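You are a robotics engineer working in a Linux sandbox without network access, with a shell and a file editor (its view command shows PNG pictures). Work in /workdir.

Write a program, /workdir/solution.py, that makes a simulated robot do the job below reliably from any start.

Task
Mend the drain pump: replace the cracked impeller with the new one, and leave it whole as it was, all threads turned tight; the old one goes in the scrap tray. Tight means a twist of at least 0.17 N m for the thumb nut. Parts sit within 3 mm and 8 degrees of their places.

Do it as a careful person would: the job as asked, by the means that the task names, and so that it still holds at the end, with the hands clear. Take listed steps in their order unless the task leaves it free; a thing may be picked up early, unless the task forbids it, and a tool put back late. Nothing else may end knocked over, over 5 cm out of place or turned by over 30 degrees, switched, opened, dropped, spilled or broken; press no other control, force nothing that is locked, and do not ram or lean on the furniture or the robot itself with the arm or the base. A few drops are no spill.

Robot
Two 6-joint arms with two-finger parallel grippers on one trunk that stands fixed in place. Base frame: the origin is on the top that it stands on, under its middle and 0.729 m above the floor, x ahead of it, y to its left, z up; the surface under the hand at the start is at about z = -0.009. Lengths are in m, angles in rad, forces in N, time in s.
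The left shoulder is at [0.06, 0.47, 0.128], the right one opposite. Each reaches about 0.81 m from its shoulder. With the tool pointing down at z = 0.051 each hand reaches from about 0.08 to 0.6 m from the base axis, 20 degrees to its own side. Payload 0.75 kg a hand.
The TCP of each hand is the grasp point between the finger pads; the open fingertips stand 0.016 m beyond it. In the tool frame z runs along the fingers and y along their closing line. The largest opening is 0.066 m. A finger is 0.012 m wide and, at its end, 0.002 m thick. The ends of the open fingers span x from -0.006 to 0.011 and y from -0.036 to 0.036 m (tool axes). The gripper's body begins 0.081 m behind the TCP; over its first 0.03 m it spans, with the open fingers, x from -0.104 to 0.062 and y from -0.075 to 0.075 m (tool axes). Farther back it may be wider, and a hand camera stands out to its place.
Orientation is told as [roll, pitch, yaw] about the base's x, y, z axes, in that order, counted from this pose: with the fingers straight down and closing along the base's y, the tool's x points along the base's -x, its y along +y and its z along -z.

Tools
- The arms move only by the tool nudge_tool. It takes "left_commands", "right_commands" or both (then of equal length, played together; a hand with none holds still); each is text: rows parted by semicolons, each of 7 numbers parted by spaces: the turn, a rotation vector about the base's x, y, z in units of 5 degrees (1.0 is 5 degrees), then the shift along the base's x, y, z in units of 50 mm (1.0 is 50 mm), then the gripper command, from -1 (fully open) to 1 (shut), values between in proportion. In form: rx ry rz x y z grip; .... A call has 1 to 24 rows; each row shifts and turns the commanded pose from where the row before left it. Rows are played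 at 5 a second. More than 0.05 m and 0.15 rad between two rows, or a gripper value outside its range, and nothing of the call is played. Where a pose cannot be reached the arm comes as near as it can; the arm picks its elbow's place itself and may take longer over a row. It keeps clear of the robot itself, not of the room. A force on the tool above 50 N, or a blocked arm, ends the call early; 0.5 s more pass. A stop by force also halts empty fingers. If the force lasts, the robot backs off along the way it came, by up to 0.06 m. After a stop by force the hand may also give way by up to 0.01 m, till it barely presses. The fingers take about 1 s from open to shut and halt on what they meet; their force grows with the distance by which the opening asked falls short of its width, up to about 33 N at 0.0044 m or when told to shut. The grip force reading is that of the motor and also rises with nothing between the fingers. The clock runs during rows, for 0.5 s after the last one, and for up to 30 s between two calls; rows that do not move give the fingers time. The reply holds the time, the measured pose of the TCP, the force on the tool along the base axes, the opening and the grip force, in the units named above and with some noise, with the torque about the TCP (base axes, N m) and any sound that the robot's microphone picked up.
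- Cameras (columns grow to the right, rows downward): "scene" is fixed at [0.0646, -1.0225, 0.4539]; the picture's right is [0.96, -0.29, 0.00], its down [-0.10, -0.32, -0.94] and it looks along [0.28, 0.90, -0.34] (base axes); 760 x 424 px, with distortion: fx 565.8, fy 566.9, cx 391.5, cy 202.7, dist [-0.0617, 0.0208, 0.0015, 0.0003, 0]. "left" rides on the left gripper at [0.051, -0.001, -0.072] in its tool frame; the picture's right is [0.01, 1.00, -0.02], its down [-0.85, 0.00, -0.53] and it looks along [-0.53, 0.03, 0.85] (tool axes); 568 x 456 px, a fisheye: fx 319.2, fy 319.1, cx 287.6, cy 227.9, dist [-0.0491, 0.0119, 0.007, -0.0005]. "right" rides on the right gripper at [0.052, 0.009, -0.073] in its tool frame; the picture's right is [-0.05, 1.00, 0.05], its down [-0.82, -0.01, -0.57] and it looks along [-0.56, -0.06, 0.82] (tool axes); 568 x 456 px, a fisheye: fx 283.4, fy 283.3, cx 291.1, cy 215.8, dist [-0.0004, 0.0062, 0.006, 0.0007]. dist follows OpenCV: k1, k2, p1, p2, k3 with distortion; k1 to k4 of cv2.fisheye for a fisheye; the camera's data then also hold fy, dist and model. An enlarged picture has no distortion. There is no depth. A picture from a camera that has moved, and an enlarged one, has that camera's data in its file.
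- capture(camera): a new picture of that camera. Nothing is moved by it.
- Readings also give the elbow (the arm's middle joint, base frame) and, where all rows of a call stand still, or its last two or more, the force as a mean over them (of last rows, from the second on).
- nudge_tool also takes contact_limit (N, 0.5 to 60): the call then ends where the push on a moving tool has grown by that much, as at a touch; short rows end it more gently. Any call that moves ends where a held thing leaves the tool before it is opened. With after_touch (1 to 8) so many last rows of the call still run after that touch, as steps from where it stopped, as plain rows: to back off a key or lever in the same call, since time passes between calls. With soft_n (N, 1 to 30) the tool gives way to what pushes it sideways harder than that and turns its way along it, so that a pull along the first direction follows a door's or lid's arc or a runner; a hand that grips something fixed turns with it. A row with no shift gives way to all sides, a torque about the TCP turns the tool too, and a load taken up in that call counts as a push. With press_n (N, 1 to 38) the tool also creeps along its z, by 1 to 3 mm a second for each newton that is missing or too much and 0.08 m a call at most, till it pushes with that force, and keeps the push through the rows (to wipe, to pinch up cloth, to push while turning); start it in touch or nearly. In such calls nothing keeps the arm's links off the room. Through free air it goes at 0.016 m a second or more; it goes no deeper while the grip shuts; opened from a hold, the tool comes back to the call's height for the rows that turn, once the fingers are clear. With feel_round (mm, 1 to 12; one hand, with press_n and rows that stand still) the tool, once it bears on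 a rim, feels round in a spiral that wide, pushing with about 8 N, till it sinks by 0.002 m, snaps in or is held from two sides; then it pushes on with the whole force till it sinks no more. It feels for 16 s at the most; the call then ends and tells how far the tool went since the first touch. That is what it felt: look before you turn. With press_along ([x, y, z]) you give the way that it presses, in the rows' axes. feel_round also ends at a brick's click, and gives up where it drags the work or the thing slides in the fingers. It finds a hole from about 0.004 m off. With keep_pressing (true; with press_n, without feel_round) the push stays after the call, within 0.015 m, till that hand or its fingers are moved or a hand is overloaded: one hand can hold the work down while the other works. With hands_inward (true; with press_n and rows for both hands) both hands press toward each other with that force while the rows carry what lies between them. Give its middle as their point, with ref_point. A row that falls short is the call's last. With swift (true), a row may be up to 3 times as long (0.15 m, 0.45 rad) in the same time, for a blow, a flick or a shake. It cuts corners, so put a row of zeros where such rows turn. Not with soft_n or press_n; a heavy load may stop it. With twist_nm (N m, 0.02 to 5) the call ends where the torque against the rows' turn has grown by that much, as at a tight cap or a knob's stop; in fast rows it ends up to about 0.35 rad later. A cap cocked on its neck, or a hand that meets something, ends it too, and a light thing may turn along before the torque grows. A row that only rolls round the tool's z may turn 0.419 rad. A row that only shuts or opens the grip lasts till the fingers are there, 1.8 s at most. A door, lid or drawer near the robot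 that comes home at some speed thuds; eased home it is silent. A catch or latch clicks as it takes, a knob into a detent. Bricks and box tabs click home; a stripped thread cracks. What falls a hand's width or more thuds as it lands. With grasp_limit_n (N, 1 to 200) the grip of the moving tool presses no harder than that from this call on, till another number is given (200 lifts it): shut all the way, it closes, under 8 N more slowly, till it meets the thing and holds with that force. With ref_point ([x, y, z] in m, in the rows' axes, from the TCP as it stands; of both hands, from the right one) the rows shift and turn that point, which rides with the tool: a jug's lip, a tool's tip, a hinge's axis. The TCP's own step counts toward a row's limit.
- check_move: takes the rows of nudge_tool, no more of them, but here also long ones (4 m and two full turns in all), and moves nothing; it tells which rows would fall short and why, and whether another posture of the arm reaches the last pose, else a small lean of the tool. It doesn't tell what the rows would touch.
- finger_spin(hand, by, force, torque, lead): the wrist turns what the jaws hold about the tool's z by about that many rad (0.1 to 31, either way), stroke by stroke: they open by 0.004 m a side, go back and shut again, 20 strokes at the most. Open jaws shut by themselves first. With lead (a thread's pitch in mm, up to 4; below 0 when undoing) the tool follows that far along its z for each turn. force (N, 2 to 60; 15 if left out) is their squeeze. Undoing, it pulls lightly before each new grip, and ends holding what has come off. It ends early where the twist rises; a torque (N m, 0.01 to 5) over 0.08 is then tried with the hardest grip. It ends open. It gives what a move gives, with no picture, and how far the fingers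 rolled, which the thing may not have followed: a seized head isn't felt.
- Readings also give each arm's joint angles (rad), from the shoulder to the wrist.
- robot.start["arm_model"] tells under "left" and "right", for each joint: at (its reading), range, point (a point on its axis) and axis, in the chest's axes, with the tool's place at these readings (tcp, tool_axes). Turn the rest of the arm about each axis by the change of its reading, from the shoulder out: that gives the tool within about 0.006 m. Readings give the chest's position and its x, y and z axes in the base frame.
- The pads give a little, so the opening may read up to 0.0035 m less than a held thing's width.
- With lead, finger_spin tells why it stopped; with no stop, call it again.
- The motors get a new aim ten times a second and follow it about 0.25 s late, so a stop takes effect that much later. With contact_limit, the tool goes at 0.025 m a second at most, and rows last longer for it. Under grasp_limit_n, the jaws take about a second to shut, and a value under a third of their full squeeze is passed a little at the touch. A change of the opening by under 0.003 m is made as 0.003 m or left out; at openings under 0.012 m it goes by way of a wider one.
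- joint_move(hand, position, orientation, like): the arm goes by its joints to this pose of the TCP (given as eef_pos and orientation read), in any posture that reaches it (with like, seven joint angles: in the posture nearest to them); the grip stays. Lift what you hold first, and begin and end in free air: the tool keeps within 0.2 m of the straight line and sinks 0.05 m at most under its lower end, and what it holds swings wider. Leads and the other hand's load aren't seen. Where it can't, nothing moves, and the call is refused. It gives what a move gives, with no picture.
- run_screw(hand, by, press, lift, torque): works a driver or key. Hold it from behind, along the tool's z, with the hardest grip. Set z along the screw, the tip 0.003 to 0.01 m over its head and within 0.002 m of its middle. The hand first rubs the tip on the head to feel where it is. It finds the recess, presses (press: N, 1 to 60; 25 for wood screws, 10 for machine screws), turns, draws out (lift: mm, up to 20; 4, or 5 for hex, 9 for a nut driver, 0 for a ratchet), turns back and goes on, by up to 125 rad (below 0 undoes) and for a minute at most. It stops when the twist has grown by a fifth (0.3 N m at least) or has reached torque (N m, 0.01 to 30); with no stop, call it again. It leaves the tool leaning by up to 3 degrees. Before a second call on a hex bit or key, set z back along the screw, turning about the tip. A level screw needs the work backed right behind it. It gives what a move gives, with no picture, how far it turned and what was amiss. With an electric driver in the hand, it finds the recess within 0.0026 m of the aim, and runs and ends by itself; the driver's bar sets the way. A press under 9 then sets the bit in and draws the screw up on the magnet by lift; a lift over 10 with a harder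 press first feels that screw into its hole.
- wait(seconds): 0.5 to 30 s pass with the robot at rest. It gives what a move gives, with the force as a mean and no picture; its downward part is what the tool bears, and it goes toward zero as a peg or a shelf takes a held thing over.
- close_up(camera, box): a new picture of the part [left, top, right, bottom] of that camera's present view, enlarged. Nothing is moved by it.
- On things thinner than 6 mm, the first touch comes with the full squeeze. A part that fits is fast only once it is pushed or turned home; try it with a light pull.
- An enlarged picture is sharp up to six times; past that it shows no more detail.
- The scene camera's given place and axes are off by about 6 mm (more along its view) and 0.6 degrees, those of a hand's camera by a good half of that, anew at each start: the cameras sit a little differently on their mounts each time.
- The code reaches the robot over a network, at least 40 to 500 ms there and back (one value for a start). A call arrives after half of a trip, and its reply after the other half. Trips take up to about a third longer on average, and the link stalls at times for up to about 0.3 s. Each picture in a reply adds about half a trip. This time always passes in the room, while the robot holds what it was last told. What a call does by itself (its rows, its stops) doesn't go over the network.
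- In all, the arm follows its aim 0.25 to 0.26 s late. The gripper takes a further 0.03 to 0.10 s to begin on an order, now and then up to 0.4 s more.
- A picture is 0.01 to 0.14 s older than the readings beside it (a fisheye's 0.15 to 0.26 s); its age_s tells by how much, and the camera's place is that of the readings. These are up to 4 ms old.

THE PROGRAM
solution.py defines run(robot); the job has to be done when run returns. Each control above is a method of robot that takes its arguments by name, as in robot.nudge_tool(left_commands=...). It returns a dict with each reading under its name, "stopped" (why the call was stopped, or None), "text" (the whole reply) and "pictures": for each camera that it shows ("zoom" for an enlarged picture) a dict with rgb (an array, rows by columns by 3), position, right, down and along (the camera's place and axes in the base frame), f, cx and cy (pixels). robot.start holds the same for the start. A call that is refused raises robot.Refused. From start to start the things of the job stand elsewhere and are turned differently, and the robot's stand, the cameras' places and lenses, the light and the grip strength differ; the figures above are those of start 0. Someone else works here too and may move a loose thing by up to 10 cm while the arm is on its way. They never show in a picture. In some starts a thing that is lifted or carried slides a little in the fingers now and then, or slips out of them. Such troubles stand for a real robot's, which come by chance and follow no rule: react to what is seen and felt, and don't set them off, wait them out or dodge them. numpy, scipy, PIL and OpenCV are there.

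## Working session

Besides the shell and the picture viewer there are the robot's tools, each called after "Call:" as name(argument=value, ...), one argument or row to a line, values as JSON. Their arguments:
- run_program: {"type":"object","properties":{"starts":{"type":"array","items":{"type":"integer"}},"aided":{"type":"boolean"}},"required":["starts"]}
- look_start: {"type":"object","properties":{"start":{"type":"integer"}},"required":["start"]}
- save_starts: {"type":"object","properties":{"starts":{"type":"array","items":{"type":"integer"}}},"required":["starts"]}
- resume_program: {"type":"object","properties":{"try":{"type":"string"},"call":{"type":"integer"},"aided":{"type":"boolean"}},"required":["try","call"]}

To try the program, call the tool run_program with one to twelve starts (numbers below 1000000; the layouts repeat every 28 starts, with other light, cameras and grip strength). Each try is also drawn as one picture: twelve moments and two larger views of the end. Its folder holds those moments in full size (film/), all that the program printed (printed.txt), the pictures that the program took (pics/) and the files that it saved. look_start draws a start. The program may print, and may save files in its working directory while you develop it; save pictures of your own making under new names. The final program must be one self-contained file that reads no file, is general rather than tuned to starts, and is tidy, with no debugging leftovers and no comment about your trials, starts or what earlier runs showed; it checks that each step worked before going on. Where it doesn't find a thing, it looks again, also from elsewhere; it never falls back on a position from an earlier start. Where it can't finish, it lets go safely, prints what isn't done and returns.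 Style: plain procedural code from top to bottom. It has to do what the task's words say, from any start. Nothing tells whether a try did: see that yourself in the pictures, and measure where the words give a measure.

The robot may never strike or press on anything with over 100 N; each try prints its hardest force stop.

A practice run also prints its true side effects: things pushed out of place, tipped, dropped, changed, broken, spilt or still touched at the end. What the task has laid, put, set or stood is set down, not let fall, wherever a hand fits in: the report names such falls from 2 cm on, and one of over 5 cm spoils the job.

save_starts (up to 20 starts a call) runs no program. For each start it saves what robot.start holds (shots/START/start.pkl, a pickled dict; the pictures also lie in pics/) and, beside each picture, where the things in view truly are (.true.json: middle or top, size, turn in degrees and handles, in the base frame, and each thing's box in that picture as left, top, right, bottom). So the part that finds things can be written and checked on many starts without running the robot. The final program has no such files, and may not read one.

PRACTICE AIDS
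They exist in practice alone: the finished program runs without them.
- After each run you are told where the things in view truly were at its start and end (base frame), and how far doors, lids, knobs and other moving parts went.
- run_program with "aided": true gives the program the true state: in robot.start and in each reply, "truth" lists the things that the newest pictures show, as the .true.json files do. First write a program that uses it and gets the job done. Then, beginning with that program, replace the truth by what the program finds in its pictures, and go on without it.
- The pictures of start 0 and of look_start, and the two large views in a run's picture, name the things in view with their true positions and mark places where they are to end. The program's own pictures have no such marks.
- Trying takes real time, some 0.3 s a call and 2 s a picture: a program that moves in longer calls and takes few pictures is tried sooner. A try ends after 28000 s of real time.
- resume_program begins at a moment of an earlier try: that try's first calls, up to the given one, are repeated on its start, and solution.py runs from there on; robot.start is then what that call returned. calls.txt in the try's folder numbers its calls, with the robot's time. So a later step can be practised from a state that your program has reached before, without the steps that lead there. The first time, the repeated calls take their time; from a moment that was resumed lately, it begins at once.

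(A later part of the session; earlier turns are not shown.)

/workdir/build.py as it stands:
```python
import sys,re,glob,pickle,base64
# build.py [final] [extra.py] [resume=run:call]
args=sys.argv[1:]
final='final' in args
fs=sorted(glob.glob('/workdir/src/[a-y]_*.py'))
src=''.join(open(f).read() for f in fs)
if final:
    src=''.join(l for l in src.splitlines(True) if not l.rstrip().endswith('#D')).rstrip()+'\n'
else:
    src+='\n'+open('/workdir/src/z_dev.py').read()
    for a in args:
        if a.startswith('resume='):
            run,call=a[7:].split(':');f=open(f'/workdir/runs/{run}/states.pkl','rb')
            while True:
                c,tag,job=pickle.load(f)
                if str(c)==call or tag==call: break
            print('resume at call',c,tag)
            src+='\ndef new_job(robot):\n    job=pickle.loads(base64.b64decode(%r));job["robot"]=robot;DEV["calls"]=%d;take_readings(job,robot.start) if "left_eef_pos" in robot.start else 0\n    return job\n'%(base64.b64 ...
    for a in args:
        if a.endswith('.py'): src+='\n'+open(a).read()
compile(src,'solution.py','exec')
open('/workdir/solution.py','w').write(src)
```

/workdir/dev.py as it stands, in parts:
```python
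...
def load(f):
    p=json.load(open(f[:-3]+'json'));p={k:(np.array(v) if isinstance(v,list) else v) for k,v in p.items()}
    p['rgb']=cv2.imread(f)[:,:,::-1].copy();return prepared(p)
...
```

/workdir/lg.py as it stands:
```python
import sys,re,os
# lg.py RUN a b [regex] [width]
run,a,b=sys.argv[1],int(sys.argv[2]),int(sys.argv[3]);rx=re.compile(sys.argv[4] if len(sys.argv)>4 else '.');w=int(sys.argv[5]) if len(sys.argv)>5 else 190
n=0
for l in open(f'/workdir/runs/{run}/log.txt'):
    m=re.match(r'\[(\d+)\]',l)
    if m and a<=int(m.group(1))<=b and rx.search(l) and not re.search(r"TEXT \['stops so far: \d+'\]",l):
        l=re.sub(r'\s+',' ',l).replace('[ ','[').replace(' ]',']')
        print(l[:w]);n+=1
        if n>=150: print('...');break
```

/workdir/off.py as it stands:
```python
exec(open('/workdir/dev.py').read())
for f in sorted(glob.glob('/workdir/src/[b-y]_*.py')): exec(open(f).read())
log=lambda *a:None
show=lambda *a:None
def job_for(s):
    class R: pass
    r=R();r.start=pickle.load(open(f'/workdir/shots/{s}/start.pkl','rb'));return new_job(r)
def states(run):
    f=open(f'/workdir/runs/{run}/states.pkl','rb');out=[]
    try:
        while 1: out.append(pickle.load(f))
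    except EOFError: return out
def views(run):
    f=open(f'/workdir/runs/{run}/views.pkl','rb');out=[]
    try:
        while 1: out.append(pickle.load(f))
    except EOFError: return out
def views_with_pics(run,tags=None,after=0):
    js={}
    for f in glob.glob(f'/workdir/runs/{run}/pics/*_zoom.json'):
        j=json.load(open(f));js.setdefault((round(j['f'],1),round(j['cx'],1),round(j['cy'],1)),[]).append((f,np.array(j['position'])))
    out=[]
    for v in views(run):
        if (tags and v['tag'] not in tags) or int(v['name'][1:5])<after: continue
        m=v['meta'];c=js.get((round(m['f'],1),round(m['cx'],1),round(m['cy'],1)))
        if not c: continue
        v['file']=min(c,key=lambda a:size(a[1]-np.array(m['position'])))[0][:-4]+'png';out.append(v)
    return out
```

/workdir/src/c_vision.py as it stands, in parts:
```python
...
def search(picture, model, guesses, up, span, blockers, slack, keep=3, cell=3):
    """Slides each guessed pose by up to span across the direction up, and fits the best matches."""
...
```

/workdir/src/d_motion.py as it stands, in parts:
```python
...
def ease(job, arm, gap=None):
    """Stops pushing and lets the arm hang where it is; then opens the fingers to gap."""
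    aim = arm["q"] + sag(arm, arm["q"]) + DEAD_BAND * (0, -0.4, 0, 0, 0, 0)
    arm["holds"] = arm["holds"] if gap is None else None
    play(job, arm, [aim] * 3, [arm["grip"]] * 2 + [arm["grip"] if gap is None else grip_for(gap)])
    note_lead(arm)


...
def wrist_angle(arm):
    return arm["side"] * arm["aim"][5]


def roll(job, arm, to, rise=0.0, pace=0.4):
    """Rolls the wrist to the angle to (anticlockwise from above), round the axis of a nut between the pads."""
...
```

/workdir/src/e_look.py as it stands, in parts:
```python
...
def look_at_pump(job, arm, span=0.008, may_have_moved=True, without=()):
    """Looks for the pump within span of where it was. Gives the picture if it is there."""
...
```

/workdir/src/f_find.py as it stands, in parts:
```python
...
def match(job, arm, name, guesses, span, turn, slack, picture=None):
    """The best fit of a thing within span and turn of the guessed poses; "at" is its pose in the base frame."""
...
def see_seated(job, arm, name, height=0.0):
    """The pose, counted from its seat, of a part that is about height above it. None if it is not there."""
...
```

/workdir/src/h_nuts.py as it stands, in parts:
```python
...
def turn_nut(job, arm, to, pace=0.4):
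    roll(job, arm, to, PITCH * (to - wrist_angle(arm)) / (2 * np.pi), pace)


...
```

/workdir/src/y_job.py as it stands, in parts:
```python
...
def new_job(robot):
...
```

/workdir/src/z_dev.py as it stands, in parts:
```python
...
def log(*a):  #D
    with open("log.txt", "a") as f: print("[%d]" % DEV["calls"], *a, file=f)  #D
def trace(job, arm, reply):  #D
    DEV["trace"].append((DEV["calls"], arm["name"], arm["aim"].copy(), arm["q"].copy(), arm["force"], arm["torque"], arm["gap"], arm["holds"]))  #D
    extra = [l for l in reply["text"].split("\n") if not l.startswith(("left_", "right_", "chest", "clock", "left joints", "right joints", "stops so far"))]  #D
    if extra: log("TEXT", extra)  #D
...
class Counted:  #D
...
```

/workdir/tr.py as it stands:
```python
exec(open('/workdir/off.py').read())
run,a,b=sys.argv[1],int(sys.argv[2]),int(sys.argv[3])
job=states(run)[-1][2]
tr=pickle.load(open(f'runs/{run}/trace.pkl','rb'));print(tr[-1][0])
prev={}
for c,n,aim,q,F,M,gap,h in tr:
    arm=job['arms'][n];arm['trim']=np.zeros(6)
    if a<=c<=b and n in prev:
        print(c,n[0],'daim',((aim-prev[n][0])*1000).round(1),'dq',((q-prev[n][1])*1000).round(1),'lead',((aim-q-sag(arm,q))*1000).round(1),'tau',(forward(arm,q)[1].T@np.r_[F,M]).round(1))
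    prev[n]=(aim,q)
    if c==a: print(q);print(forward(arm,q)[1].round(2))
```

View /workdir/v/a.jpg

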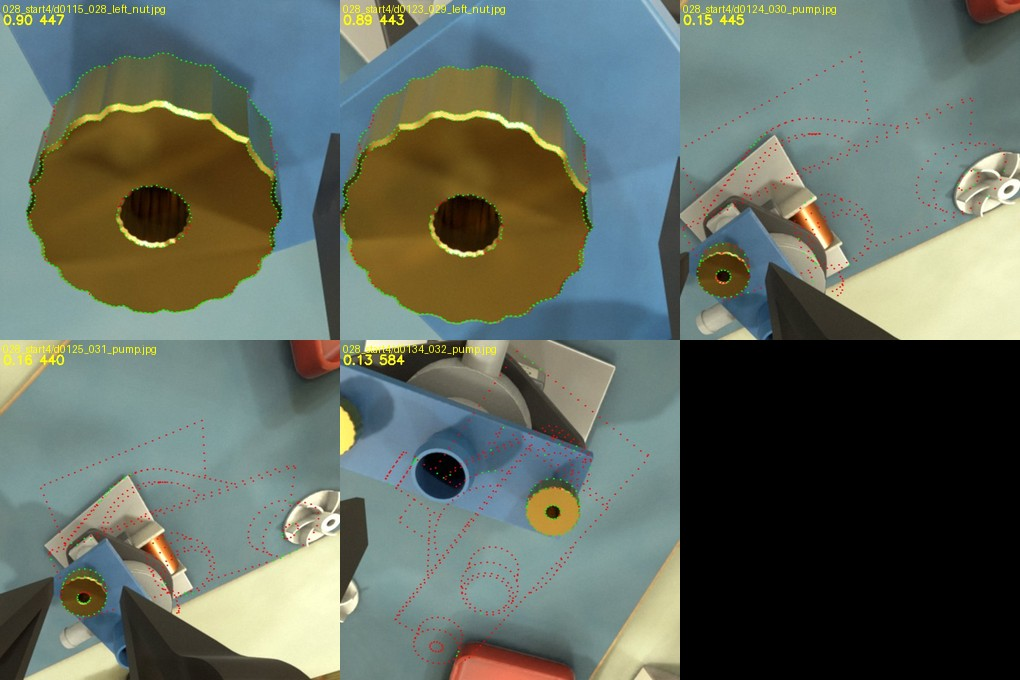

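```bash
cd /workdir && python3 lg.py 028_start9 285 316 '^(?!.*saw)' 170; echo; python3 lg.py 028_start24 297 326 '^(?!.*saw)' 170; echo;  python3 lg.py 028_start0 291 326 '^(?!.*(saw|creep))' 170
```

```text
[285] locate housing 0.82 [0.1247 0.1588 0.009] yaw 17.8 tilt 0.2 
[285] CHECKPOINT s4 real 655 s 
[286] glide left miss [-1.7 -0.5 1.8] lead [-1. -1. -1. -0.7 1. -1.] [-14. -5. -5. 2. -1. -10.] trim [0. -1. 2. -2. -3. 1.] 
[286] way old impeller [12. 1.694 0. 0.014] usual 1.69 
[288] glide right miss [-0.9 -0.2 1.7] lead [1. 1. 1. 0.1 -1. -1.] [2. 14. 6. 1. -1. -10.] trim [3. -3. 5. 1. -3. 2.] 
[289] learn right True chi 5.0 pump [0.2339 -0.0213 0.0083 0.3004] scale 0.9913 [11. 6. -4. -17. -0. -53.] 
[290] seated old impeller 0.79 [0.05 0.26 -0.25] yaw 0.0 tilt 0.2 
[291] creep [0.4 -0.1 -29.2 -2.8 2.4 2.1] behind 0.9 F [-0.9 -0.2 2.5] 
[292] creep [0.9 -0.1 -20.3 0.4 0.5 -2.3] behind 1.0 F [-0.5 -1.3 1.2] 
[293] creep [-0.1 -0.3 -11.9 -1.6 2.3 -4.8] behind 1.6 F [0.2 -0.1 1.8] 
[294] creep [0.1 -0.4 -4.7 -1.6 2.2 -5.1] behind 1.5 F [0. 0.3 1.6] 
[295] creep [-0.3 -0.5 -2.1 -1.6 2.2 -5.2] behind 1.7 F [1.1 2. 1.5] 
[296] creep [0.3 0.9 1.5 1.6 0.3 -5.4] behind 0.2 F [0.6 1.1 2.4] 
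[296] settle [0.3 0.9 1.5 1.6 0.3 -5.4] 
[297] settle [-0.1 -0.1 0.4 -2.6 2. -5.4] 
[298] * shut right tip [0.5 4.1 84.5] lean [0.2 0.3] F [-1.3 0.8 0.1] M [-0.08 0.09 -0.01] gap 0.0145 lead [-5. 8. -4. -0. -1. -9.] 
[300] drive [0.7 1.6 21. 8.4 -5.4 0.2] newtons 2.0 F [-2.4 -6.6 -14.5] M [0.07 -0.04 -0.02] 
[301] drive [0.4 1.4 21. 8.3 -3.4 -0.8] newtons 2.0 F [1.7 3.2 -10.5] M [0.16 0.04 0.02] 
[302] drive [0.5 1.8 21. 10.3 -3.2 -0.7] newtons 5.0 F [0.6 0.8 -12.2] M [0.13 -0.04 -0.03] 
[303] drive [0.9 2.5 21. 14.4 -4.9 -1.7] newtons 8.0 F [-0.8 -0.2 -13.6] M [0.16 0.01 -0.01] 
[304] drive [0.8 3.6 20.2 19.3 -3.5 -0.5] newtons 11.0 F [-1.1 -1.8 -15.3] M [0.15 0.03 0.04] 
[305] drive [0.8 3.4 20.2 19.3 -3.5 -0.5] newtons 14.0 F [0.7 4.1 -14.4] M [-0.04 0.06 -0.05] 
[306] drive [0.2 2.3 17.8 14.2 -2.9 -0.5] newtons 17.0 F [0.8 2.9 -15.1] M [-0.02 0.11 0.01] 
[307] drive [-0.4 0.9 14.5 10.1 -1.1 -1.4] newtons 17.0 F [1.5 0.5 -16.6] M [0.15 0.01 -0.03] 
[308] drive [1.2 0.4 14.2 7.4 -6.3 0.6] newtons 17.0 F [1.1 3.4 -16.1] M [0.03 0.07 0.] 
[309] drive [-0.3 -0.9 12.3 2.1 -1.7 -1.4] newtons 20.0 F [0.8 3.9 -16.7] M [0.09 0.11 0.06] 
[310] drive [-1. -3.9 3.5 -12.2 2.3 -1.1] newtons 20.0 F [0.9 2. -16.2] M [0.08 0.09 0.02] 
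[311] drive [-2.2 -6.9 -6.6 -21.5 4.7 0.4] newtons 20.0 F [-1.4 -4.3 -15.2] M [0.04 0. 0.03] 
[312] hold old impeller [0.1 0.2 0. -2.4 -3. -3.1] 
[313] TEXT ['stops so far: 1', 'stopped in row 9 (right hand): the arm was blocked; the commanded pose is now the measured one'] 
[313] TROUBLE old impeller stopped in row 9 (right hand): the arm was blocked; the commanded pose is now the measured one 
[313] CHECKPOINT r4.1 real 695 s 
[316] glide right miss [0.2 0.9 0.2] lead [-0.6 -1. -1. -1. 1. 0.1] [-2. -13. -1. -3. -3. 2.] trim [2. -2. 4. 2. -3. 1.] 

[297] locate housing 0.82 [0.1845 0.2288 0.0092] yaw 6.3 tilt 0.1 
[297] CHECKPOINT s4 real 644 s 
[298] glide left miss [3. -1.6 1.8] lead [-1. -1. -1. 1. 1. 1.] [3. -18. 5. 0. 0. 10.] trim [1. 10. 6. 1. -16. 3.] 
[298] way old impeller [10.648 1.507 0.169 0.013] usual 1.51 
[300] glide right miss [1. -0.6 0.2] lead [1. 1. 1. 1. -1. -1.] [7. 12. 3. -1. 4. 1.] trim [-1. 2. 3. 1. -4. 1.] 
[301] learn right True chi 2.3 pump [0.2566 0.0354 0.0096 0.1124] scale 0.9461 [-11. -2. 6. 11. 5. -70.] 
[302] seated old impeller 0.79 [0.02 0.32 -0.36] yaw 0.0 tilt 0.3 
[303] creep [-0.7 0.6 -27.4 -4.3 1.3 -5.] behind 0.8 F [0.8 0.7 1.8] 
[304] creep [0.2 0.2 -18.1 -2.2 1. -4.7] behind 0.4 F [0.9 1.1 2.3] 
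[305] creep [0.3 0.1 -10.4 -4.1 1.3 -4.4] behind 1.7 F [0.5 0.3 1.3] 
[306] creep [0.2 0.2 -3.7 -4. 1.3 -2.2] behind 1.3 F [-0.3 0.7 2.] 
[307] creep [0.1 -0.6 -0.9 -4. 1.3 -2.1] behind 1.0 F [0.8 0.7 2.8] 
[308] creep [-0. -0.5 0. -4. 1.3 -4.1] behind 1.0 F [0.9 0.7 1.7] 
[308] settle [-0. -0.5 0. -4. 1.3 -4.1] 
[309] * shut right tip [-0.1 2.9 85.] lean [1.7 9.3] F [-0.2 -2.4 1.] M [0.06 0.01 -0.05] gap 0.0136 lead [4. 10. 10. 2. -5. -2.] 
[311] drive [0.5 2.7 22.2 13.9 -1.7 -2.2] newtons 2.0 F [-2.6 -8.5 -12.3] M [0.08 0.01 0.05] 
[312] drive [0.5 2.8 22.1 13.9 -1.7 -0.2] newtons 5.0 F [-0.9 0.5 -10.4] M [-0.03 -0.02 -0.02] 
[313] drive [0.6 2.9 22.2 15.6 -4. 1.5] newtons 8.0 F [-1. 0.9 -11.9] M [0.06 -0.08 -0.04] 
[314] drive [0.7 2.9 22.2 15.6 -4. 1.5] newtons 11.0 F [1. 1.7 -12.7] M [0.05 -0.08 0.] 
[315] drive [0.4 2.8 22.1 13.9 -1.7 1.8] newtons 14.0 F [2.2 6.3 -12.3] M [-0.05 0.12 0.05] 
[316] drive [-0.4 0.9 18.8 7. 0.1 -0.1] newtons 17.0 F [1.3 2.8 -13.8] M [-0.12 0.03 -0.01] 
[317] drive [-1.1 -1. 15.1 0.4 3.9 0.4] newtons 17.0 F [0.9 1.6 -14.3] M [-0.09 0.06 0.04] 
[318] drive [-0.9 -2.4 12.7 -5.1 0.6 1.7] newtons 17.0 F [1.1 3.3 -16.3] M [-0.09 0.01 0.01] 
[319] drive [-2.4 -4.3 5.4 -11.2 8.4 2.8] newtons 17.0 F [-0.7 -2.7 -14.7] M [0.05 0. 0.06] 
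[320] drive [-2.2 -7. -3.1 -20.7 5.6 1.9] newtons 17.0 F [-2.4 -5.4 -15.] M [0.02 -0.02 -0.05] 
[321] hold old impeller [0.1 0.4 -0.2 -1.6 -7.7 -1.7] 
[322] TEXT ['stops so far: 1', 'stopped in row 8 (right hand): the arm was blocked; the commanded pose is now the measured one'] 
[322] TROUBLE old impeller stopped in row 8 (right hand): the arm was blocked; the commanded pose is now the measured one 
[322] CHECKPOINT r4.1 real 679 s 
[325] glide right miss [-0.7 -1.9 -10.2] lead [-0. -1. -1. -0. 1. 1.] [1. -22. -21. -1. 4. 3.] trim [-0. 2. 1. 0. -3. 3.] 
[326] TEXT ['stops so far: 2', 'stopped in row 9 (right hand): the arm was blocked; the commanded pose is now the measured one'] 
[326] TROUBLE old impeller stopped in row 9 (right hand): the arm was blocked; the commanded pose is now the measured one 
[326] CHECKPOINT r4.2 real 687 s 

[291] locate housing 0.80 [0.1895 0.1493 0.0035] yaw 11.1 tilt 0.1 
[291] CHECKPOINT s4 real 734 s 
[292] glide left miss [1.3 -1.4 1.8] lead [-1. -1. -1. -1. 1. 1.] [-4. -11. -0. -1. 3. 4.] trim [1. 4. 5. -1. -13. -1.] 
[292] way old impeller [12. 1.587 0. 0.014] usual 1.59 
[294] glide right miss [0.6 0.5 2.2] lead [1. 1. 1. -1. -1. -1.] [5. 10. 14. -1. -5. -1.] trim [-3. 3. 3. 2. -4. -3.] 
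[295] learn right True chi 1.4 pump [0.2698 -0.0343 0.0033 0.1897] scale 0.9576 [24. 1. -3. -40. -28. 28.] 
[296] seated old impeller 0.82 [0.09 0.24 -0.54] yaw 0.1 tilt 0.1 
[302] settle [-1. 0.3 -0.6 -3.8 3.1 -12.3] 
[303] settle [0.8 0.4 0.9 -2.4 -5.8 -12.2] 
[304] * shut right tip [0.7 2.6 83.4] lean [-0.3 0.3] F [0.8 2.1 5.2] M [-0.06 0.02 -0.06] gap 0.0139 lead [-2. 12. 9. -2. -4. -5.] 
[306] drive [1.5 2.3 22.4 10.5 -8.4 0.6] newtons 2.0 F [-2. -4.5 -11.2] M [0.01 0.01 0.03] 
[307] drive [1.5 2.3 22.5 8.4 -6.5 -0.6] newtons 5.0 F [4.2 7.1 -4.7] M [0.07 -0.01 0.11] 
[308] drive [1.6 2.3 22.5 8.1 -5.6 3.4] newtons 8.0 F [2.7 6.1 -8.3] M [-0.06 0.16 0.04] 
[309] drive [1.6 2.3 22.5 8.1 -5.6 3.4] newtons 11.0 F [2.7 5.6 -11.3] M [-0.03 -0.03 -0.02] 
[310] drive [1.6 2.4 22.5 10. -4.5 3.5] newtons 14.0 F [1.8 2.8 -13.4] M [0.17 0.02 0.02] 
[311] drive [1.4 1.8 20.5 10. -4.5 3.7] newtons 17.0 F [0. -0.2 -15.1] M [0.1 0.07 -0.03] 
[312] drive [1.1 1. 18.1 8.1 -4.5 4.] newtons 17.0 F [-0.1 -0.4 -15.6] M [0.09 0.06 0.01] 
[313] drive [0.2 -0.4 15.5 3. -1.7 4.1] newtons 17.0 F [1.5 4.1 -14.2] M [-0.02 0.09 0.] 
[314] drive [-0.3 -2.1 11.5 -2.1 0.1 4.4] newtons 17.0 F [0.4 1.5 -16.] M [0.05 0.03 -0.06] 
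[315] drive [-1.3 -3.6 4.6 -4. 2.1 3.1] newtons 17.0 F [-0.3 0.3 -15.7] M [0.04 0.04 0.05] 
[316] drive [-1.6 -5.1 -0.2 -8. 2. 3.7] newtons 17.0 F [-0.5 0.2 -15.] M [0.06 0.05 0.02] 
[317] hold old impeller [-0.1 -0.2 -0.3 -5.5 -1.8 2.8] 
[318] glide right miss [0.2 2.4 -11.3] lead [-1. -1. -0.3 -1. 1. 1.] [-8. -35. -12. -4. -4. 2.] trim [-3. 3. 4. 2. -5. -1.] 
[320] locate tray 0.29 [0.3917 -0.2863 0.0037] yaw -3.0 tilt 6.5 
[321] glide right miss [0.1 0.9 -8.8] lead [-1. -1. -1. -1. -1. -0.4] [-7. -27. -18. -1. -3. -4.] trim [-4. -1. 1. 2. -7. -3.] 
[323] locate tray 0.00 [0.4542 -0.2643 0.0035] yaw 22.8 tilt 5.7 
[324] locate tray 0.63 [0.5185 -0.34 0.0162] yaw -9.4 tilt 1.4 
[325] TEXT ['stopped in row 14 (right hand): the held thing left the tool; the commanded pose is now the measured one'] 
[325] TROUBLE old impeller stopped in row 14 (right hand): the held thing left the tool; the commanded pose is now the measured one 
[325] CHECKPOINT r4.1 real 807 s 
```

```bash
cd /workdir && python3 lg.py 028_start19 534 1000 'seated|learn|TROUBLE|TIGHT|put on|studs' 120 | awk 'NR<=100'; echo; python3 lg.py 028_start19 1000 1345 'seated|learn|TROUBLE|TIGHT|put on|studs' 100
```

```text
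[534] seated cover 0.91 [0.04 0.42 -0.15] yaw -0.2 tilt 0.2 
[551] learn left True chi 4.8 pump [0.2526 -0.0652 0.0134 0.2134] scale 0.9970 [-14. -8. 5. 52. -31. -89.] 
[552] saw d0552_102_studs score 0.79 38 
[552] studs [0.75 0.2 0. 0. -0. 0.46] 
[566] put on left nut [0.4 -0.4 -6. 3.1 0.9 -8.5] 
[569] seated left nut 0.94 [0.56 0.57 5.67] yaw -155.6 tilt 0.4 
[580] seated left nut 0.94 [0.58 0.59 5.12] yaw -92.7 tilt 0.4 
[591] seated left nut 0.95 [0.56 0.69 4.01] yaw -47.1 tilt 0.4 
[605] seated left nut 0.93 [0.45 1. 3.34] yaw -2.0 tilt 0.5 
[612] seated left nut 0.94 [0.65 1.06 2.35] yaw 42.6 tilt 0.4 
[619] seated left nut 0.93 [0.5 1.49 1.55] yaw 88.4 tilt 0.5 
[652] seated left nut 0.95 [0.46 1.95 0.66] yaw 135.7 tilt 0.5 
[673] learn left True chi 7.5 pump [0.2531 -0.063 0.0137 0.2325] scale 0.9959 [-13. -8. 6. 51. -32. -89.] 
[699] learn left True chi 6.9 pump [0.2529 -0.0632 0.0139 0.2285] scale 0.9951 [-13. -8. 6. 51. -34. -89.] 
[725] learn left True chi 2.0 pump [0.2525 -0.0635 0.014 0.2225] scale 0.9947 [-13. -8. 6. 51. -34. -89.] 
[751] learn left True chi 1.2 pump [0.2528 -0.0638 0.0141 0.2186] scale 0.9945 [-13. -8. 6. 52. -34. -89.] 
[758] learn left True chi 1.5 pump [0.2528 -0.0632 0.0141 0.2198] scale 0.9947 [-13. -8. 6. 51. -34. -89.] 
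[780] learn left True chi 9.1 pump [0.253 -0.0632 0.014 0.2197] scale 0.9950 [-13. -8. 7. 51. -33. -89.] 
[788] learn left True chi 0.9 pump [0.2534 -0.0639 0.014 0.223] scale 0.9950 [-13. -8. 7. 50. -34. -89.] 
[789] TROUBLE left nut the left nut slipped out of the fingers 
[797] learn left True chi 2.8 pump [0.251 -0.0673 0.0139 0.2493] scale 0.9947 [-13. -8. 7. 51. -34. -89.] 
[798] seated left nut 0.82 [0.53 0.01 -0.31] yaw -1.5 tilt 0.3 
[801] learn left True chi 2.8 pump [0.2511 -0.0671 0.014 0.2484] scale 0.9946 [-13. -8. 6. 51. -34. -89.] 
[802] seated left nut 0.90 [0.38 0.53 0.02] yaw -1.4 tilt 0.2 
[814] seated left nut 0.94 [0.41 0.47 -0.15] yaw -1.5 tilt 0.2 
[845] learn left True chi 10.3 pump [0.2504 -0.0669 0.0139 0.2465] scale 0.9949 [-13. -8. 6. 53. -34. -89.] 
[867] learn left True chi 2.7 pump [0.2504 -0.0663 0.014 0.2401] scale 0.9949 [-13. -8. 6. 53. -35. -89.] 
[875] TROUBLE left nut stopped in row 2 (left hand): the held thing left the tool; the commanded pose is now the measure
[883] learn left True chi 1.7 pump [0.2533 -0.0697 0.0141 0.2208] scale 0.9950 [-13. -8. 6. 53. -35. -89.] 
[884] seated left nut 0.82 [0.57 0.26 -0.31] yaw -5.0 tilt 0.2 
[887] learn left True chi 2.8 pump [0.2534 -0.0691 0.0141 0.2199] scale 0.9949 [-13. -8. 5. 53. -35. -90.] 
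[888] seated left nut 0.91 [0.32 0.62 -0.06] yaw -4.9 tilt 0.3 
[896] seated left nut 0.93 [0.59 0.46 -0.16] yaw -5.1 tilt 0.4 
[922] learn left True chi 1.9 pump [0.2529 -0.0685 0.0141 0.2111] scale 0.9950 [-13. -8. 5. 53. -35. -89.] 
[944] learn left True chi 1.7 pump [0.2531 -0.0682 0.0142 0.2039] scale 0.9949 [-13. -8. 5. 53. -35. -89.] 
[952] learn left True chi 1.2 pump [0.253 -0.0683 0.0143 0.2048] scale 0.9948 [-13. -8. 5. 53. -36. -90.] 
[956] TROUBLE left nut stopped in row 2 (left hand): the held thing left the tool; the commanded pose is now the measure
[964] learn left True chi 2.7 pump [0.259 -0.0738 0.0143 0.1601] scale 0.9947 [-13. -8. 5. 54. -36. -90.] 
[965] seated left nut 0.85 [0.66 0.4 -0.07] yaw -8.1 tilt 0.4 
[968] learn left True chi 2.4 pump [0.2592 -0.073 0.0143 0.1603] scale 0.9946 [-13. -7. 4. 53. -36. -90.] 
[969] seated left nut 0.92 [0.29 0.66 -0.1] yaw -8.0 tilt 0.4 
[977] seated left nut 0.94 [0.48 0.69 -0.21] yaw -8.2 tilt 0.5 
[996] TIGHT 0.215 friction 0.080 
[999] learn left True chi 0.8 pump [0.2591 -0.0726 0.0143 0.1583] scale 0.9945 [-13. -7. 5. 54. -36. -90.] 
[1000] seated left nut 0.94 [0.49 0.13 0.08] yaw -9.7 tilt 0.4 

[1000] seated left nut 0.94 [0.49 0.13 0.08] yaw -9.7 tilt 0.4 
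[1015] learn right True chi 26.3 pump [0.2601 -0.0721 0.0139 0.1555] scale 0.9942 [-9. -4. 3. 10. -1
[1030] put on right nut [-1. -0.2 -5.4 4. 15.5 -15.8] 
[1033] seated right nut 0.90 [0.89 0.49 5.57] yaw -91.6 tilt 0.2 
[1042] seated right nut 0.88 [1.03 0.66 4.55] yaw -43.0 tilt 0.2 
[1051] seated right nut 0.90 [0.77 0.8 3.69] yaw 3.1 tilt 0.3 
[1061] seated right nut 0.88 [0.93 0.64 3.01] yaw 47.6 tilt 0.3 
[1070] seated right nut 0.88 [0.87 0.62 1.92] yaw 92.2 tilt 0.4 
[1082] seated right nut 0.88 [1.05 -0.12 1.14] yaw 137.9 tilt 0.2 
[1120] seated right nut 0.89 [0.99 -0.26 0.03] yaw -172.5 tilt 0.3 
[1152] learn right True chi 2.6 pump [0.2611 -0.0732 0.0139 0.1372] scale 0.9942 [-9. -4. 3. 10. -14
[1178] learn right True chi 3.3 pump [0.261 -0.0735 0.0139 0.1276] scale 0.9942 [-9. -4. 3. 11. -14.
[1204] learn right True chi 0.9 pump [0.2608 -0.0736 0.0139 0.131] scale 0.9942 [-9. -4. 3. 11. -14.
[1210] learn right True chi 7.7 pump [0.2608 -0.0731 0.0139 0.1281] scale 0.9941 [-9. -4. 3. 12. -15
[1234] learn right True chi 0.6 pump [0.2611 -0.073 0.0138 0.1232] scale 0.9941 [-9. -4. 3. 12. -15.
[1248] learn right True chi 1.4 pump [0.2612 -0.0735 0.0138 0.1233] scale 0.9941 [-9. -4. 3. 11. -14
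[1254] learn right True chi 1.3 pump [0.2611 -0.0732 0.0137 0.1248] scale 0.9942 [-9. -4. 3. 12. -14
[1268] learn right True chi 26.1 pump [0.2598 -0.0738 0.0137 0.1169] scale 0.9944 [-9. -5. 3. 14. -1
[1290] learn right True chi 2.0 pump [0.2601 -0.0733 0.0137 0.1219] scale 0.9945 [-9. -5. 3. 14. -14
[1303] learn right True chi 7.2 pump [0.2601 -0.0734 0.0137 0.1245] scale 0.9945 [-9. -5. 3. 15. -13
[1312] learn right True chi 2.2 pump [0.2654 -0.0809 0.0138 0.0255] scale 0.9945 [-9. -5. 3. 15. -13
[1325] seated right nut 0.08 [-1.09 3.6 1.14] yaw 19.8 tilt 0.2 
[1327] TROUBLE right nut the pump is not to be seen in its place 
```

```bash
cd /workdir && cat > tw.py <<'E'
import sys,re
# compact list of roll angle / twist / Fz / gap / tip z
run,a,b=sys.argv[1],int(sys.argv[2]),int(sys.argv[3]);out=[]
for l in open(f'/workdir/runs/{run}/log.txt'):
    m=re.match(r'\[(\d+)\]',l)
    if not(m and a<=int(m.group(1))<=b): continue
    k=re.search(r'\* (\w+) ?([-\d.]*) \w+ tip \[(.*?)\] lean \[(.*?)\] F \[(.*?)\] M \[(.*?)\] gap ([\d.]+) lead \[(.*?)\]',l)
    if k:
        f=lambda i:[float(x) for x in k.group(i).split()]
        out.append('%s%s z%.1f Fz%.0f M%.2f g%.1f l%d'%(k.group(1)[0],k.group(2),f(3)[2],f(5)[2],f(6)[2],float(k.group(7))*1000,f(8)[5]))
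    elif 'learn' in l: out.append('PUMP '+re.search(r'pump \[(.*?)\]',l).group(1).split()[3])
    elif re.search('TIGHT|TROUBLE|seated',l): out.append('\n'+re.sub(r'\s+',' ',l)[:80]+'\n')
print(' | '.join(out))
E
python3 tw.py 028_start19 1120 1327; echo; python3 tw.py 028_start9 690 782
```

```text
[1120] seated right nut 0.89 [ 0.99 -0.26 0.03] yaw -172.5 tilt 0.3 
 | r2.80 z119.6 Fz-1 M-0.06 g36.0 l1 | s z118.5 Fz-0 M-0.06 g22.0 l13 | p12 z118.2 Fz13 M-0.01 g22.0 l0 | r2.75 z118.2 Fz10 M0.09 g22.0 l14 | r2.55 z118.2 Fz10 M0.02 g22.0 l15 | r2.34 z118.2 Fz11 M0.09 g22.0 l5 | r2.14 z118.2 Fz10 M0.04 g22.0 l3 | r1.94 z117.8 Fz12 M0.08 g22.0 l7 | r1.74 z117.7 Fz11 M0.10 g22.0 l8 | r1.54 z117.9 Fz12 M0.10 g22.0 l7 | r1.34 z117.9 Fz12 M0.15 g22.0 l2 | r1.14 z117.8 Fz11 M0.30 g22.0 l10 | r1.10 z117.8 Fz11 M0.32 g22.3 l14 | r1.04 z117.7 Fz11 M0.40 g22.3 l6 | r1.00 z117.7 Fz11 M0.43 g22.3 l14 | r0.95 z117.7 Fz10 M0.42 g22.3 l16 | PUMP 0.1372 | r0.90 z117.5 Fz10 M0.49 g22.3 l16 | r0.85 z117.5 Fz10 M0.48 g22.3 l12 | r0.80 z117.4 Fz10 M0.53 g22.3 l18 | r0.75 z117.3 Fz9 M0.62 g22.3 l19 | r0.71 z117.1 Fz9 M0.54 g22.6 l21 | PUMP 0.1276 | r0.65 z116.9 Fz10 M0.50 g22.9 l14 | r0.60 z116.7 Fz10 M0.47 g23.2 l19 | r0.55 z116.4 Fz9 M0.45 g23.2 l15 | r0.50 z116.2 Fz8 M0.45 g23.5 l18 | r0.45 z116.0 Fz8 M0.43 g23.5 l17 | PUMP 0.131 | r0.40 z116.0 Fz8 M0.37 g23.8 l13 | r0.35 z115.8 Fz8 M0.33 g23.8 l17 | r0.30 z115.6 Fz9 M0.32 g23.8 l13 | r0.25 z115.4 Fz7 M0.27 g23.8 l12 | r0.20 z115.3 Fz7 M0.23 g23.5 l15 | PUMP 0.1281 | r0.14 z115.0 Fz8 M0.19 g23.2 l8 | r0.09 z114.6 Fz8 M0.12 g23.2 l4 | r-0.10 z114.2 Fz6 M0.36 g22.0 l20 | r-0.14 z114.1 Fz8 M0.52 g22.3 l23 | r-0.19 z114.0 Fz8 M0.57 g22.3 l27 | r-0.24 z113.8 Fz8 M0.58 g22.6 l27 | r-0.30 z113.8 Fz8 M0.54 g22.9 l20 | PUMP 0.1232 | r-0.34 z113.9 Fz8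 M0.49 g22.9 l24 | r-0.39 z113.8 Fz11 M0.59 g23.2 l27 | r-0.45 z113.7 Fz7 M0.25 g23.2 l18 | r-0.49 z113.7 Fz8 M0.27 g23.2 l23 | r-0.54 z113.7 Fz6 M0.32 g23.2 l27 | PUMP 0.1233 | r-0.59 z113.8 Fz6 M0.28 g23.2 l22 | r-0.64 z113.8 Fz7 M0.36 g23.2 l27 | r-0.69 z113.7 Fz8 M0.32 g23.2 l24 | r-0.74 z113.7 Fz8 M0.37 g23.2 l24 | r-0.78 z113.7 Fz7 M0.34 g23.2 l31 | PUMP 0.1248 | r-0.84 z113.9 Fz8 M0.37 g23.2 l27 | r-0.89 z113.9 Fz7 M0.38 g23.2 l30 | r-0.94 z113.9 Fz11 M0.34 g23.2 l26 | r-0.98 z113.9 Fz7 M0.40 g23.2 l31 | r-1.03 z113.8 Fz8 M0.37 g23.2 l33 | PUMP 0.1169 | r-1.08 z113.8 Fz11 M0.37 g23.2 l33 | r-1.13 z113.8 Fz7 M0.38 g23.2 l35 | r-1.18 z113.8 Fz6 M0.38 g23.2 l37 | r-1.23 z114.1 Fz11 M0.42 g23.2 l34 | r-1.28 z114.1 Fz8 M0.48 g23.2 l38 | PUMP 0.1219 | r-1.34 z114.1 Fz7 M0.37 g23.5 l30 | r-1.38 z114.2 Fz8 M0.44 g23.5 l34 | r-1.43 z114.1 Fz8 M0.26 g23.5 l40 | r-1.49 z114.0 Fz8 M0.09 g23.2 l29 | r-1.68 z113.8 Fz4 M0.19 g22.0 l31 | r-1.73 z113.7 Fz8 M0.20 g21.7 l38 | r-1.78 z113.8 Fz7 M0.28 g21.7 l39 | r-1.83 z113.9 Fz9 M0.29 g21.7 l34 | PUMP 0.1245 | r-1.88 z113.8 Fz8 M0.34 g21.7 l38 | r-1.93 z113.7 Fz6 M0.28 g21.2 l33 | r-1.98 z113.8 Fz6 M0.32 g21.2 l32 | r-2.04 z113.8 Fz5 M0.27 g20.9 l26 | r-2.09 z113.8 Fz4 M0.09 g20.3 l26 | r-2.29 z113.7 Fz5 M0.07 g17.1 l22 | r-2.48 z113.9 Fz7 M0.29 g16.5 l31 | PUMP 0.0255 | p24 z113.9 Fz24 M-0.02 g16.5 l14 | r-2.51 z113.9 Fz23 M0.24 g16.2 l28 | r-2.55 z113.6 Fz22 M0.16 g15.9 l30 | r-2.60 z113.6 Fz23 M0.49 g15.9 l38 | r-2.67 z113.6 Fz22 M0.09 g14.8 l20 | r-2.86 z113.7 Fz20 M0.13 g8.7 l26 | r2.64 z121.3 Fz2 M-0.67 g38.3 l-18 | 
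[1325] seated right nut 0.08 [-1.09 3.6 1.14] yaw 19.8 tilt 0.2 
 | 
[1327] TROUBLE right nut the pump is not to be seen in its place 


r-1.03 z118.6 Fz12 M0.42 g23.0 l-27 | r-1.08 z118.4 Fz13 M0.38 g23.0 l-27 | r-1.13 z118.1 Fz13 M0.46 g23.0 l-24 | r-1.18 z118.0 Fz11 M0.38 g23.2 l-23 | PUMP 0.1612 | r-1.23 z118.2 Fz6 M0.39 g23.2 l-24 | r-1.29 z117.9 Fz13 M0.07 g23.0 l-13 | r-1.49 z117.6 Fz11 M0.18 g21.6 l-15 | r-1.54 z117.8 Fz10 M0.28 g21.4 l-17 | r-1.58 z117.8 Fz12 M0.27 g21.4 l-23 | r-1.63 z117.8 Fz8 M0.35 g21.4 l-21 | r-1.69 z117.6 Fz6 M0.03 g20.9 l-12 | r-1.90 z117.3 Fz10 M0.00 g18.9 l-8 | r-2.08 z117.4 Fz12 M0.22 g16.3 l-20 | PUMP 0.2007 | r-2.14 z117.5 Fz9 M0.22 g16.1 l-18 | 
[729] TROUBLE left nut stopped in row 2 (left hand): the held thing left the too
 | PUMP 0.2842 | 
[739] seated left nut 0.78 [-0.11 -0.29 -0.38] yaw -111.1 tilt 0.3 
 | PUMP 0.284 | 
[743] seated left nut 0.85 [-0.08 0.26 -0.32] yaw -111.2 tilt 0.2 
 | r2.64 z119.0 Fz-1 M-0.04 g36.1 l11 | 
[750] seated left nut 0.92 [ 0.07 0.21 -0.44] yaw -111.1 tilt 0.1 
 | r2.42 z119.3 Fz-0 M0.06 g36.1 l-5 | s z119.4 Fz0 M0.00 g22.1 l2 | p12 z119.3 Fz12 M-0.02 g22.1 l2 | r2.38 z119.2 Fz10 M0.35 g21.9 l-16 | r2.33 z119.1 Fz14 M0.47 g21.9 l-18 | r2.29 z119.0 Fz15 M0.53 g22.1 l-25 | r2.24 z118.9 Fz13 M0.56 g22.1 l-21 | r2.19 z118.9 Fz13 M0.59 g22.3 l-21 | 
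[780] TIGHT 0.167 friction 0.080 
```

```bash
cd /workdir && sed -n '118,123p' runs/028_start4/calls.txt | cut -c1-900; python3 tr.py 028_start4 109 122; cat x7.py; cat x8.py
```

```text
118 213.3 s nudge_tool
119 214.8 s nudge_tool
120 218.6 s nudge_tool
121 220.1 s nudge_tool
122 223.9 s nudge_tool
123 224.2 s close_up
140
109 l daim [ 0.  20.9  3.4  7.4 -6.9  2.3] dq [ -0.3   2.   -0.4  10.7 -15.5  -2.8] lead [ 0.7 14.7  8.2 -1.6 -7.8  0.5] tau [0.3 0.2 0.9 0.1 0.8 0. ]
[ 1.1601  0.7253  0.7623 -0.0261  1.675  -2.6461]
[[-0.49  0.   -0.07 -0.18 -0.08  0.  ]
 [-0.22 -0.01  0.16 -0.08  0.18 -0.  ]
 [-0.   -0.54 -0.29 -0.01  0.   -0.  ]
 [ 0.    0.92  0.92 -0.4   0.92 -0.02]
 [ 0.    0.4   0.4   0.91  0.4  -0.03]
 [-1.    0.    0.   -0.08  0.03  1.  ]]
110 l daim [ 0.  -0.4  0.2 -7.6 12.4 12.9] dq [ 0.1 -1.3  3.2 -3.5 10.4  4.5] lead [ 0.6 15.5  5.1 -5.7 -5.8  8.9] tau [-0.1  0.1  0.5  0.   0.4 -0.1]
111 l daim [0. 0. 0. 0. 0. 0.] dq [ 0.9  0.3 -0.4 -1.6  1.3  4.7] lead [-0.2 15.2  5.6 -4.1 -7.1  4.3] tau [-0.  -0.7  0.9  0.   1.3 -0.1]
112 l daim [   0.    -1.6    0.    -7.8    0.9 5482.7] dq [  -0.4    4.5   -8.5  -10.7    7.1 5482.1] lead [  0.2   9.2  14.1  -1.2 -13.4   4.9] tau [-0.1  0.8  1.6  0.   1.2 -0. ]
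113 l daim [  0.6  -7.8 -14.9   0.6  14.8  -3.1] dq [  1.    1.5 -20.5  -2.3  16.4   3. ] lead [ -0.2  -0.2  19.7   1.7 -14.9  -1.2] tau [ 0.3 -0.3 -0.2  0.1 -0.1 -0. ]
114 l daim [    0.      0.      0.      7.7    -0.8 -5496.9] dq [   -0.7    -1.7    19.4    12.9   -11.6 -5492.6] lead [ 0.5  1.5  0.4 -3.5 -4.  -5.4] tau [ 0.5  0.3 -0.1  0.2 -0.2  0. ]
116 l daim [ 0.   0.   0.  -1.9 -7.3 -3.6] dq [ 0.3 -0.5  0.9 -6.7 -8.3 -4.1] lead [ 0.2  2.  -0.5  1.2 -3.  -4.9] tau [ 0.3 -0.1 -0.7  0.1 -0.7  0. ]
117 l daim [ 0.   0.   0.   6.7  0.7 16.7] dq [-0.1  0.5 -0.   9.7  2.5  3.8] lead [ 0.3  1.5 -0.5 -1.7 -4.8  8. ] tau [ 0.5  1.3  1.5  0.2  0.8 -0. ]
118 l daim [  0.    0.    0.   -7.8  -2.1 -13.3] dq [-0.2  0.7 -3.9 -5.9  2.9  0.1] lead [ 0.5  0.8  3.4 -3.6 -9.8 -5.4] tau [-0.3  0.9  1.1 -0.1  0.8 -0. ]
119 l daim [0. 0. 0. 0. 0. 0.] dq [ 0.5 -1.6  0.5 -0.2 -3.4 -2.3] lead [-0.   2.4  2.9 -3.4 -6.4 -3.1] tau [-0.2  0.   1.  -0.1  1.1  0.1]
120 l daim [   0.    -1.6    0.    -7.7    0.8 5500.2] dq [   1.6   -5.5    0.8  -15.3    8.7 5489.2] lead [ -1.7   6.2   2.1   4.3 -14.3   7.9] tau [ 0.2  2.1  2.6  0.1  1.6 -0.1]
121 l daim [ 2.5 -4.9 -2.9 -4.8 15.8 -6. ] dq [-0.4  0.5 -4.7 -1.5  9.  -1. ] lead [ 1.3  0.8  4.   1.  -7.5  2.9] tau [ 0.1  1.1  1.5  0.   1.  -0. ]
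122 l daim [    0.      0.      0.      7.7    -0.8 -5494. ] dq [    0.5     0.4    -5.1    12.     -4.7 -5484.5] lead [ 0.7  0.4  9.  -3.3 -3.5 -6.7] tau [ 0.3 -0.6 -1.7  0.1 -1.5  0.1]
_nj=new_job
def new_job(robot):
    job=_nj(robot);job['tints']={};job['done']=4;right=job['arms']['right']
    for a in job['arms'].values(): a['trim']=np.zeros(6);note_lead(a)
    hunt(job, right, "new impeller", pump_pose(job) @ pose((-0.07, -0.14, 0)))
    hunt(job, right, "tray", pump_pose(job) @ pose((0.04, -0.22, 0)))
    free_place(job,right,'right nut',(0.09, -0.1, 0))
    return job
def slide(job, arm, shift, G):
    J = forward(arm, arm["aim"])[1]
    start, swivel = arm["q"][0], np.linalg.solve(J, np.r_[shift, 0, 0, 0])[0]
    slack = G * DEAD_BAND[0] * (np.sign(swivel) - arm["lead"][0]) * (abs(swivel) > 0.0007)
    A = forward(arm, arm["aim"])[0]
    count = int(size(shift) / (3 * MM)) + 1
    lead = arm["lead"][0]
    play(job, arm, [joints_for(arm, shifted(A, J[:3, 0] * slack + shift * min(k / count, 1)), arm["aim"]) for k in range(1, count + 2)])
    slid = arm["q"][0] - start
    note_lead(arm)
    arm["lead"][0] = np.sign(slid) if abs(slid) > 0.0012 else np.clip(lead + (swivel + slack) / DEAD_BAND[0], -1, 1)
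def creep2(job, arm, goal, tip, stride, gain, G):
    miss = miss_of(job, arm, goal, tip);tr=[]
    while -miss[2] > 0.8 * MM:
        before = -miss[2]
        asked = min(stride, max(0.6 * before, min(before, 2.5 * MM)))
        slide(job, arm, np.r_[np.clip(miss[:2] * gain,-1.5*MM,1.5*MM), -asked], G)
        miss = miss_of(job, arm, goal, tip)
def settle2(job,arm,goal,tip,gz):
    for _ in range(8):
        miss=miss_of(job,arm,goal,tip)[:3]
        if (abs(miss)<np.array([.8,.8,1.3])*MM).all(): break
        slide(job,arm,miss*(.9,.9,gz),.7)
def run(robot):
    robot=Counted(robot);job=new_job(robot);rng=np.random.default_rng(1)
    for name in('right','left'):
        for a in job['arms'].values(): a.setdefault('trim',np.zeros(6));note_lead(a)
        arm=take_turn(job,name);res={}
        for k in range(12):
            P=np.array([rng.uniform(.21,.29),rng.uniform(-.04,.08)*arm['side'],rng.uniform(.155,.18)]);G=hand(P,heading(arm,P));off=np.r_[rng.normal(0,.02,2),.01];err=np.r_[rng.normal(0,.001,2),0];e2=rng.normal(0,.0012,3)
            for m in 'ABC':
                glide(job,arm,[shifted(G,UP*.04+off),shifted(G,UP*.02+err)]);c=DEV['calls']
                creep2(job,arm,G,.03,*dict(A=(4*MM,.8,.7),B=(4*MM,1,.7),C=(4*MM,.9,.45))[m])
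                res.setdefault(m,[]).append(np.r_[miss_of(job,arm,G,.03)*1000,DEV['calls']-c])
                ease(job,arm);c=DEV['calls'];H=shifted(G,e2)
                if m=='A': settle(job,arm,H,.012,.8*MM,1.3*MM,.2)
                else: settle2(job,arm,H,.012,.7 if m=='B' else 1.1)
                res.setdefault('s'+m,[]).append(np.r_[miss_of(job,arm,H,.012)*1000,DEV['calls']-c])
        for m,r in sorted(res.items()): r=np.array(r);log('RES',name,m,np.hypot(r[:,0],r[:,1]).round(1),'z',r[:,2].round(1),'rms',np.sqrt((r**2).mean(0)).round(1))
```

View /workdir/runs/028_start4/film.png

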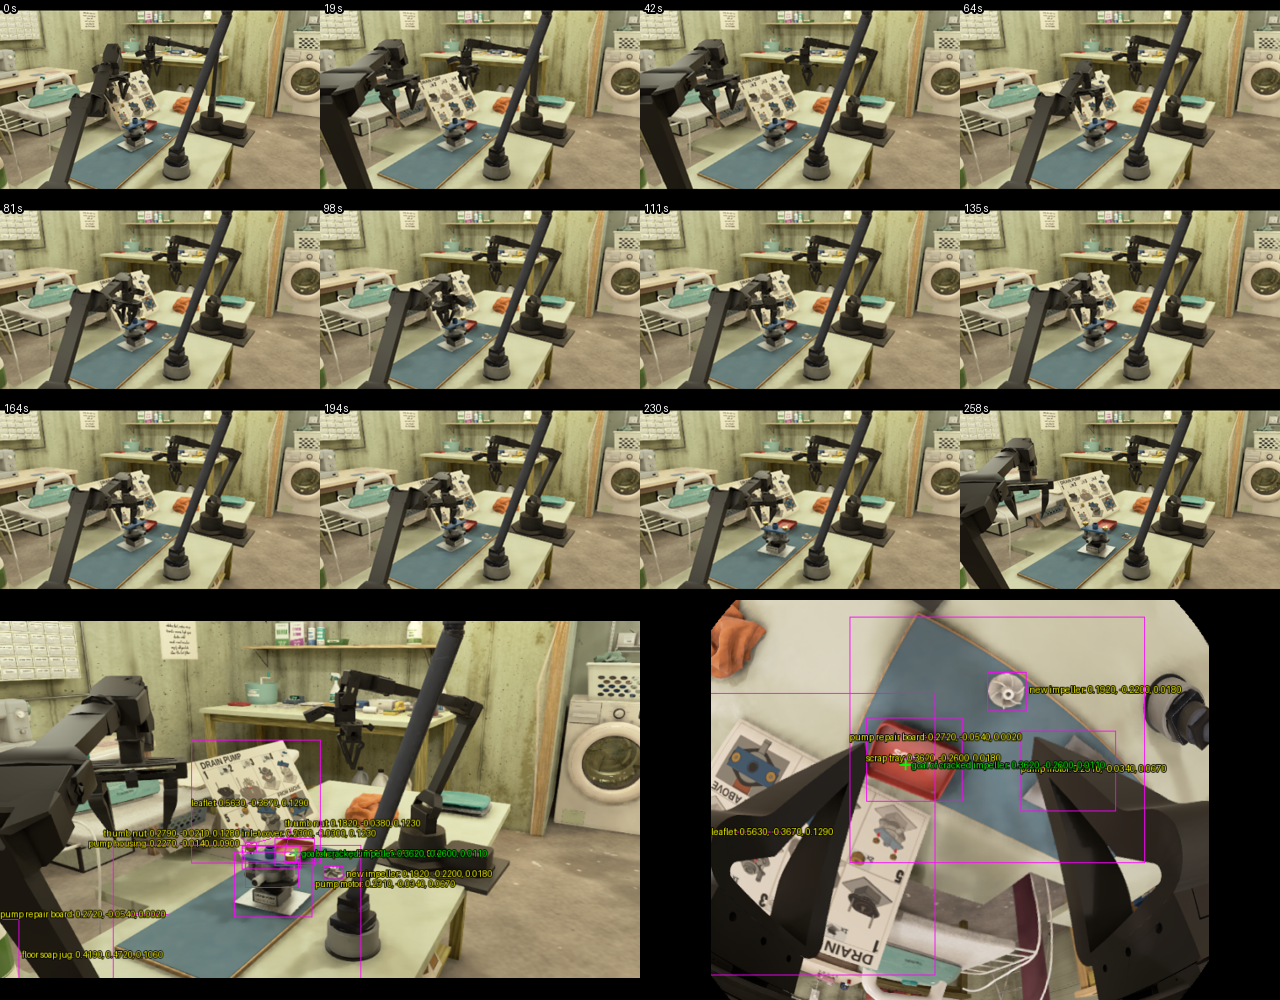

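```bash
cd /workdir && python3 - <<'E'
s=open('build.py').read()
s=s.replace("""            run,call=a[7:].split(':');f=""","""            run,call,*at=a[7:].split(':');f=""")
s=s.replace("""            print('resume at call',c,tag)""","""            if at:
                c=int(at[0])
                for k,n,aim,q,F,M,gap,h in pickle.load(open(f'/workdir/runs/{run}/trace.pkl','rb')):
                    if k<=c: job['arms'][n]['aim']=aim
            print('resume at call',c,tag)""")
open('build.py','w').write(s)
E
cat > x1.py <<'E'
def run(robot):
    robot=Counted(robot);job=new_job(robot);arm=job['arms']['left'];arm['grip']=1.0
    for k in range(7):
        turn_nut(job,arm,wrist_angle(arm)+0.785)
    ease(job,arm,0.035)
    roll(job,arm,-2.65)
    see_seated(job,arm,'left nut',.005);look_at_pump(job,arm)
E
python3 build.py x1.py resume=028_start4:r0.1:119
```

```text
resume at call 119 r0.1
```

Call:
resume_program(
  try="028_start4",
  call=119,
)

```text
start 4: the program ran to its end; ended at 231 s after 11 calls; force stops 0; side effects: dp motor was pushed out of place; the hand isn't clear of dp cover; picture: runs/029_start4/film.png
truly, at the start (base frame, m): new impeller middle [0.192, -0.22, 0.018], turned 177.0 degrees; pump housing middle [0.256, -0.075, 0.09], turned -98.0 degrees; inlet cover middle [0.272, -0.078, 0.123], turned -98.0 degrees; thumb nut middle [0.279, -0.029, 0.123], turned -98.0 degrees; thumb nut middle [0.265, -0.126, 0.123], turned -98.0 degrees; scrap top [0.362, -0.26, 0.011], turned 102.0 degrees; pump motor middle [0.277, -0.078, 0.067], turned -98.0 degrees; leaflet middle [0.563, -0.367, 0.129], turned -85.0 degrees; pump repair board middle [0.272, -0.054, 0.002], turned -84.0 degrees; scrap tray middle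 [0.362, -0.26, 0.018], turned 102.0 degrees; cream pillowcase middle [0.806, -0.385, 0.159], its own corners [[0.67, -0.215, 0.156], [0.671, -0.222, 0.158], [0.669, -0.221, 0.16], [0.677, -0.216, 0.16]], 28% lying open; orange t-shirt middle [0.364, -0.714, 0.022], its own corners (two of the hem, then the upper outer ends) [[0.382, -0.72, -0.003], [0.342, -0.666, -0.003], [0.317, -0.632, 0.001], [0.437, -0.78, -0.003]], the middle of its top edge [0.351, -0.6, -0.003], 24% lying open
truly, at the end (base frame, m): new impeller middle [0.192, -0.22, 0.018], turned 177.0 degrees; pump housing middle [0.237, 0.004, 0.09], turned 170.0 degrees; inlet cover middle [0.234, -0.012, 0.123], turned 170.0 degrees; thumb nut middle [0.282, -0.021, 0.128], turned -149.0 degrees; thumb nut middle [0.185, -0.003, 0.123], turned 170.0 degrees; scrap top [0.362, -0.26, 0.011], turned 102.0 degrees; pump motor middle [0.233, -0.017, 0.067], turned 170.0 degrees; pump repair board middle [0.272, -0.054, 0.002], turned -84.0 degrees; scrap tray middle [0.362, -0.26, 0.018], turned 102.0 degrees; leaflet middle [0.563, -0.367, 0.129], turned -85.0 degrees
```

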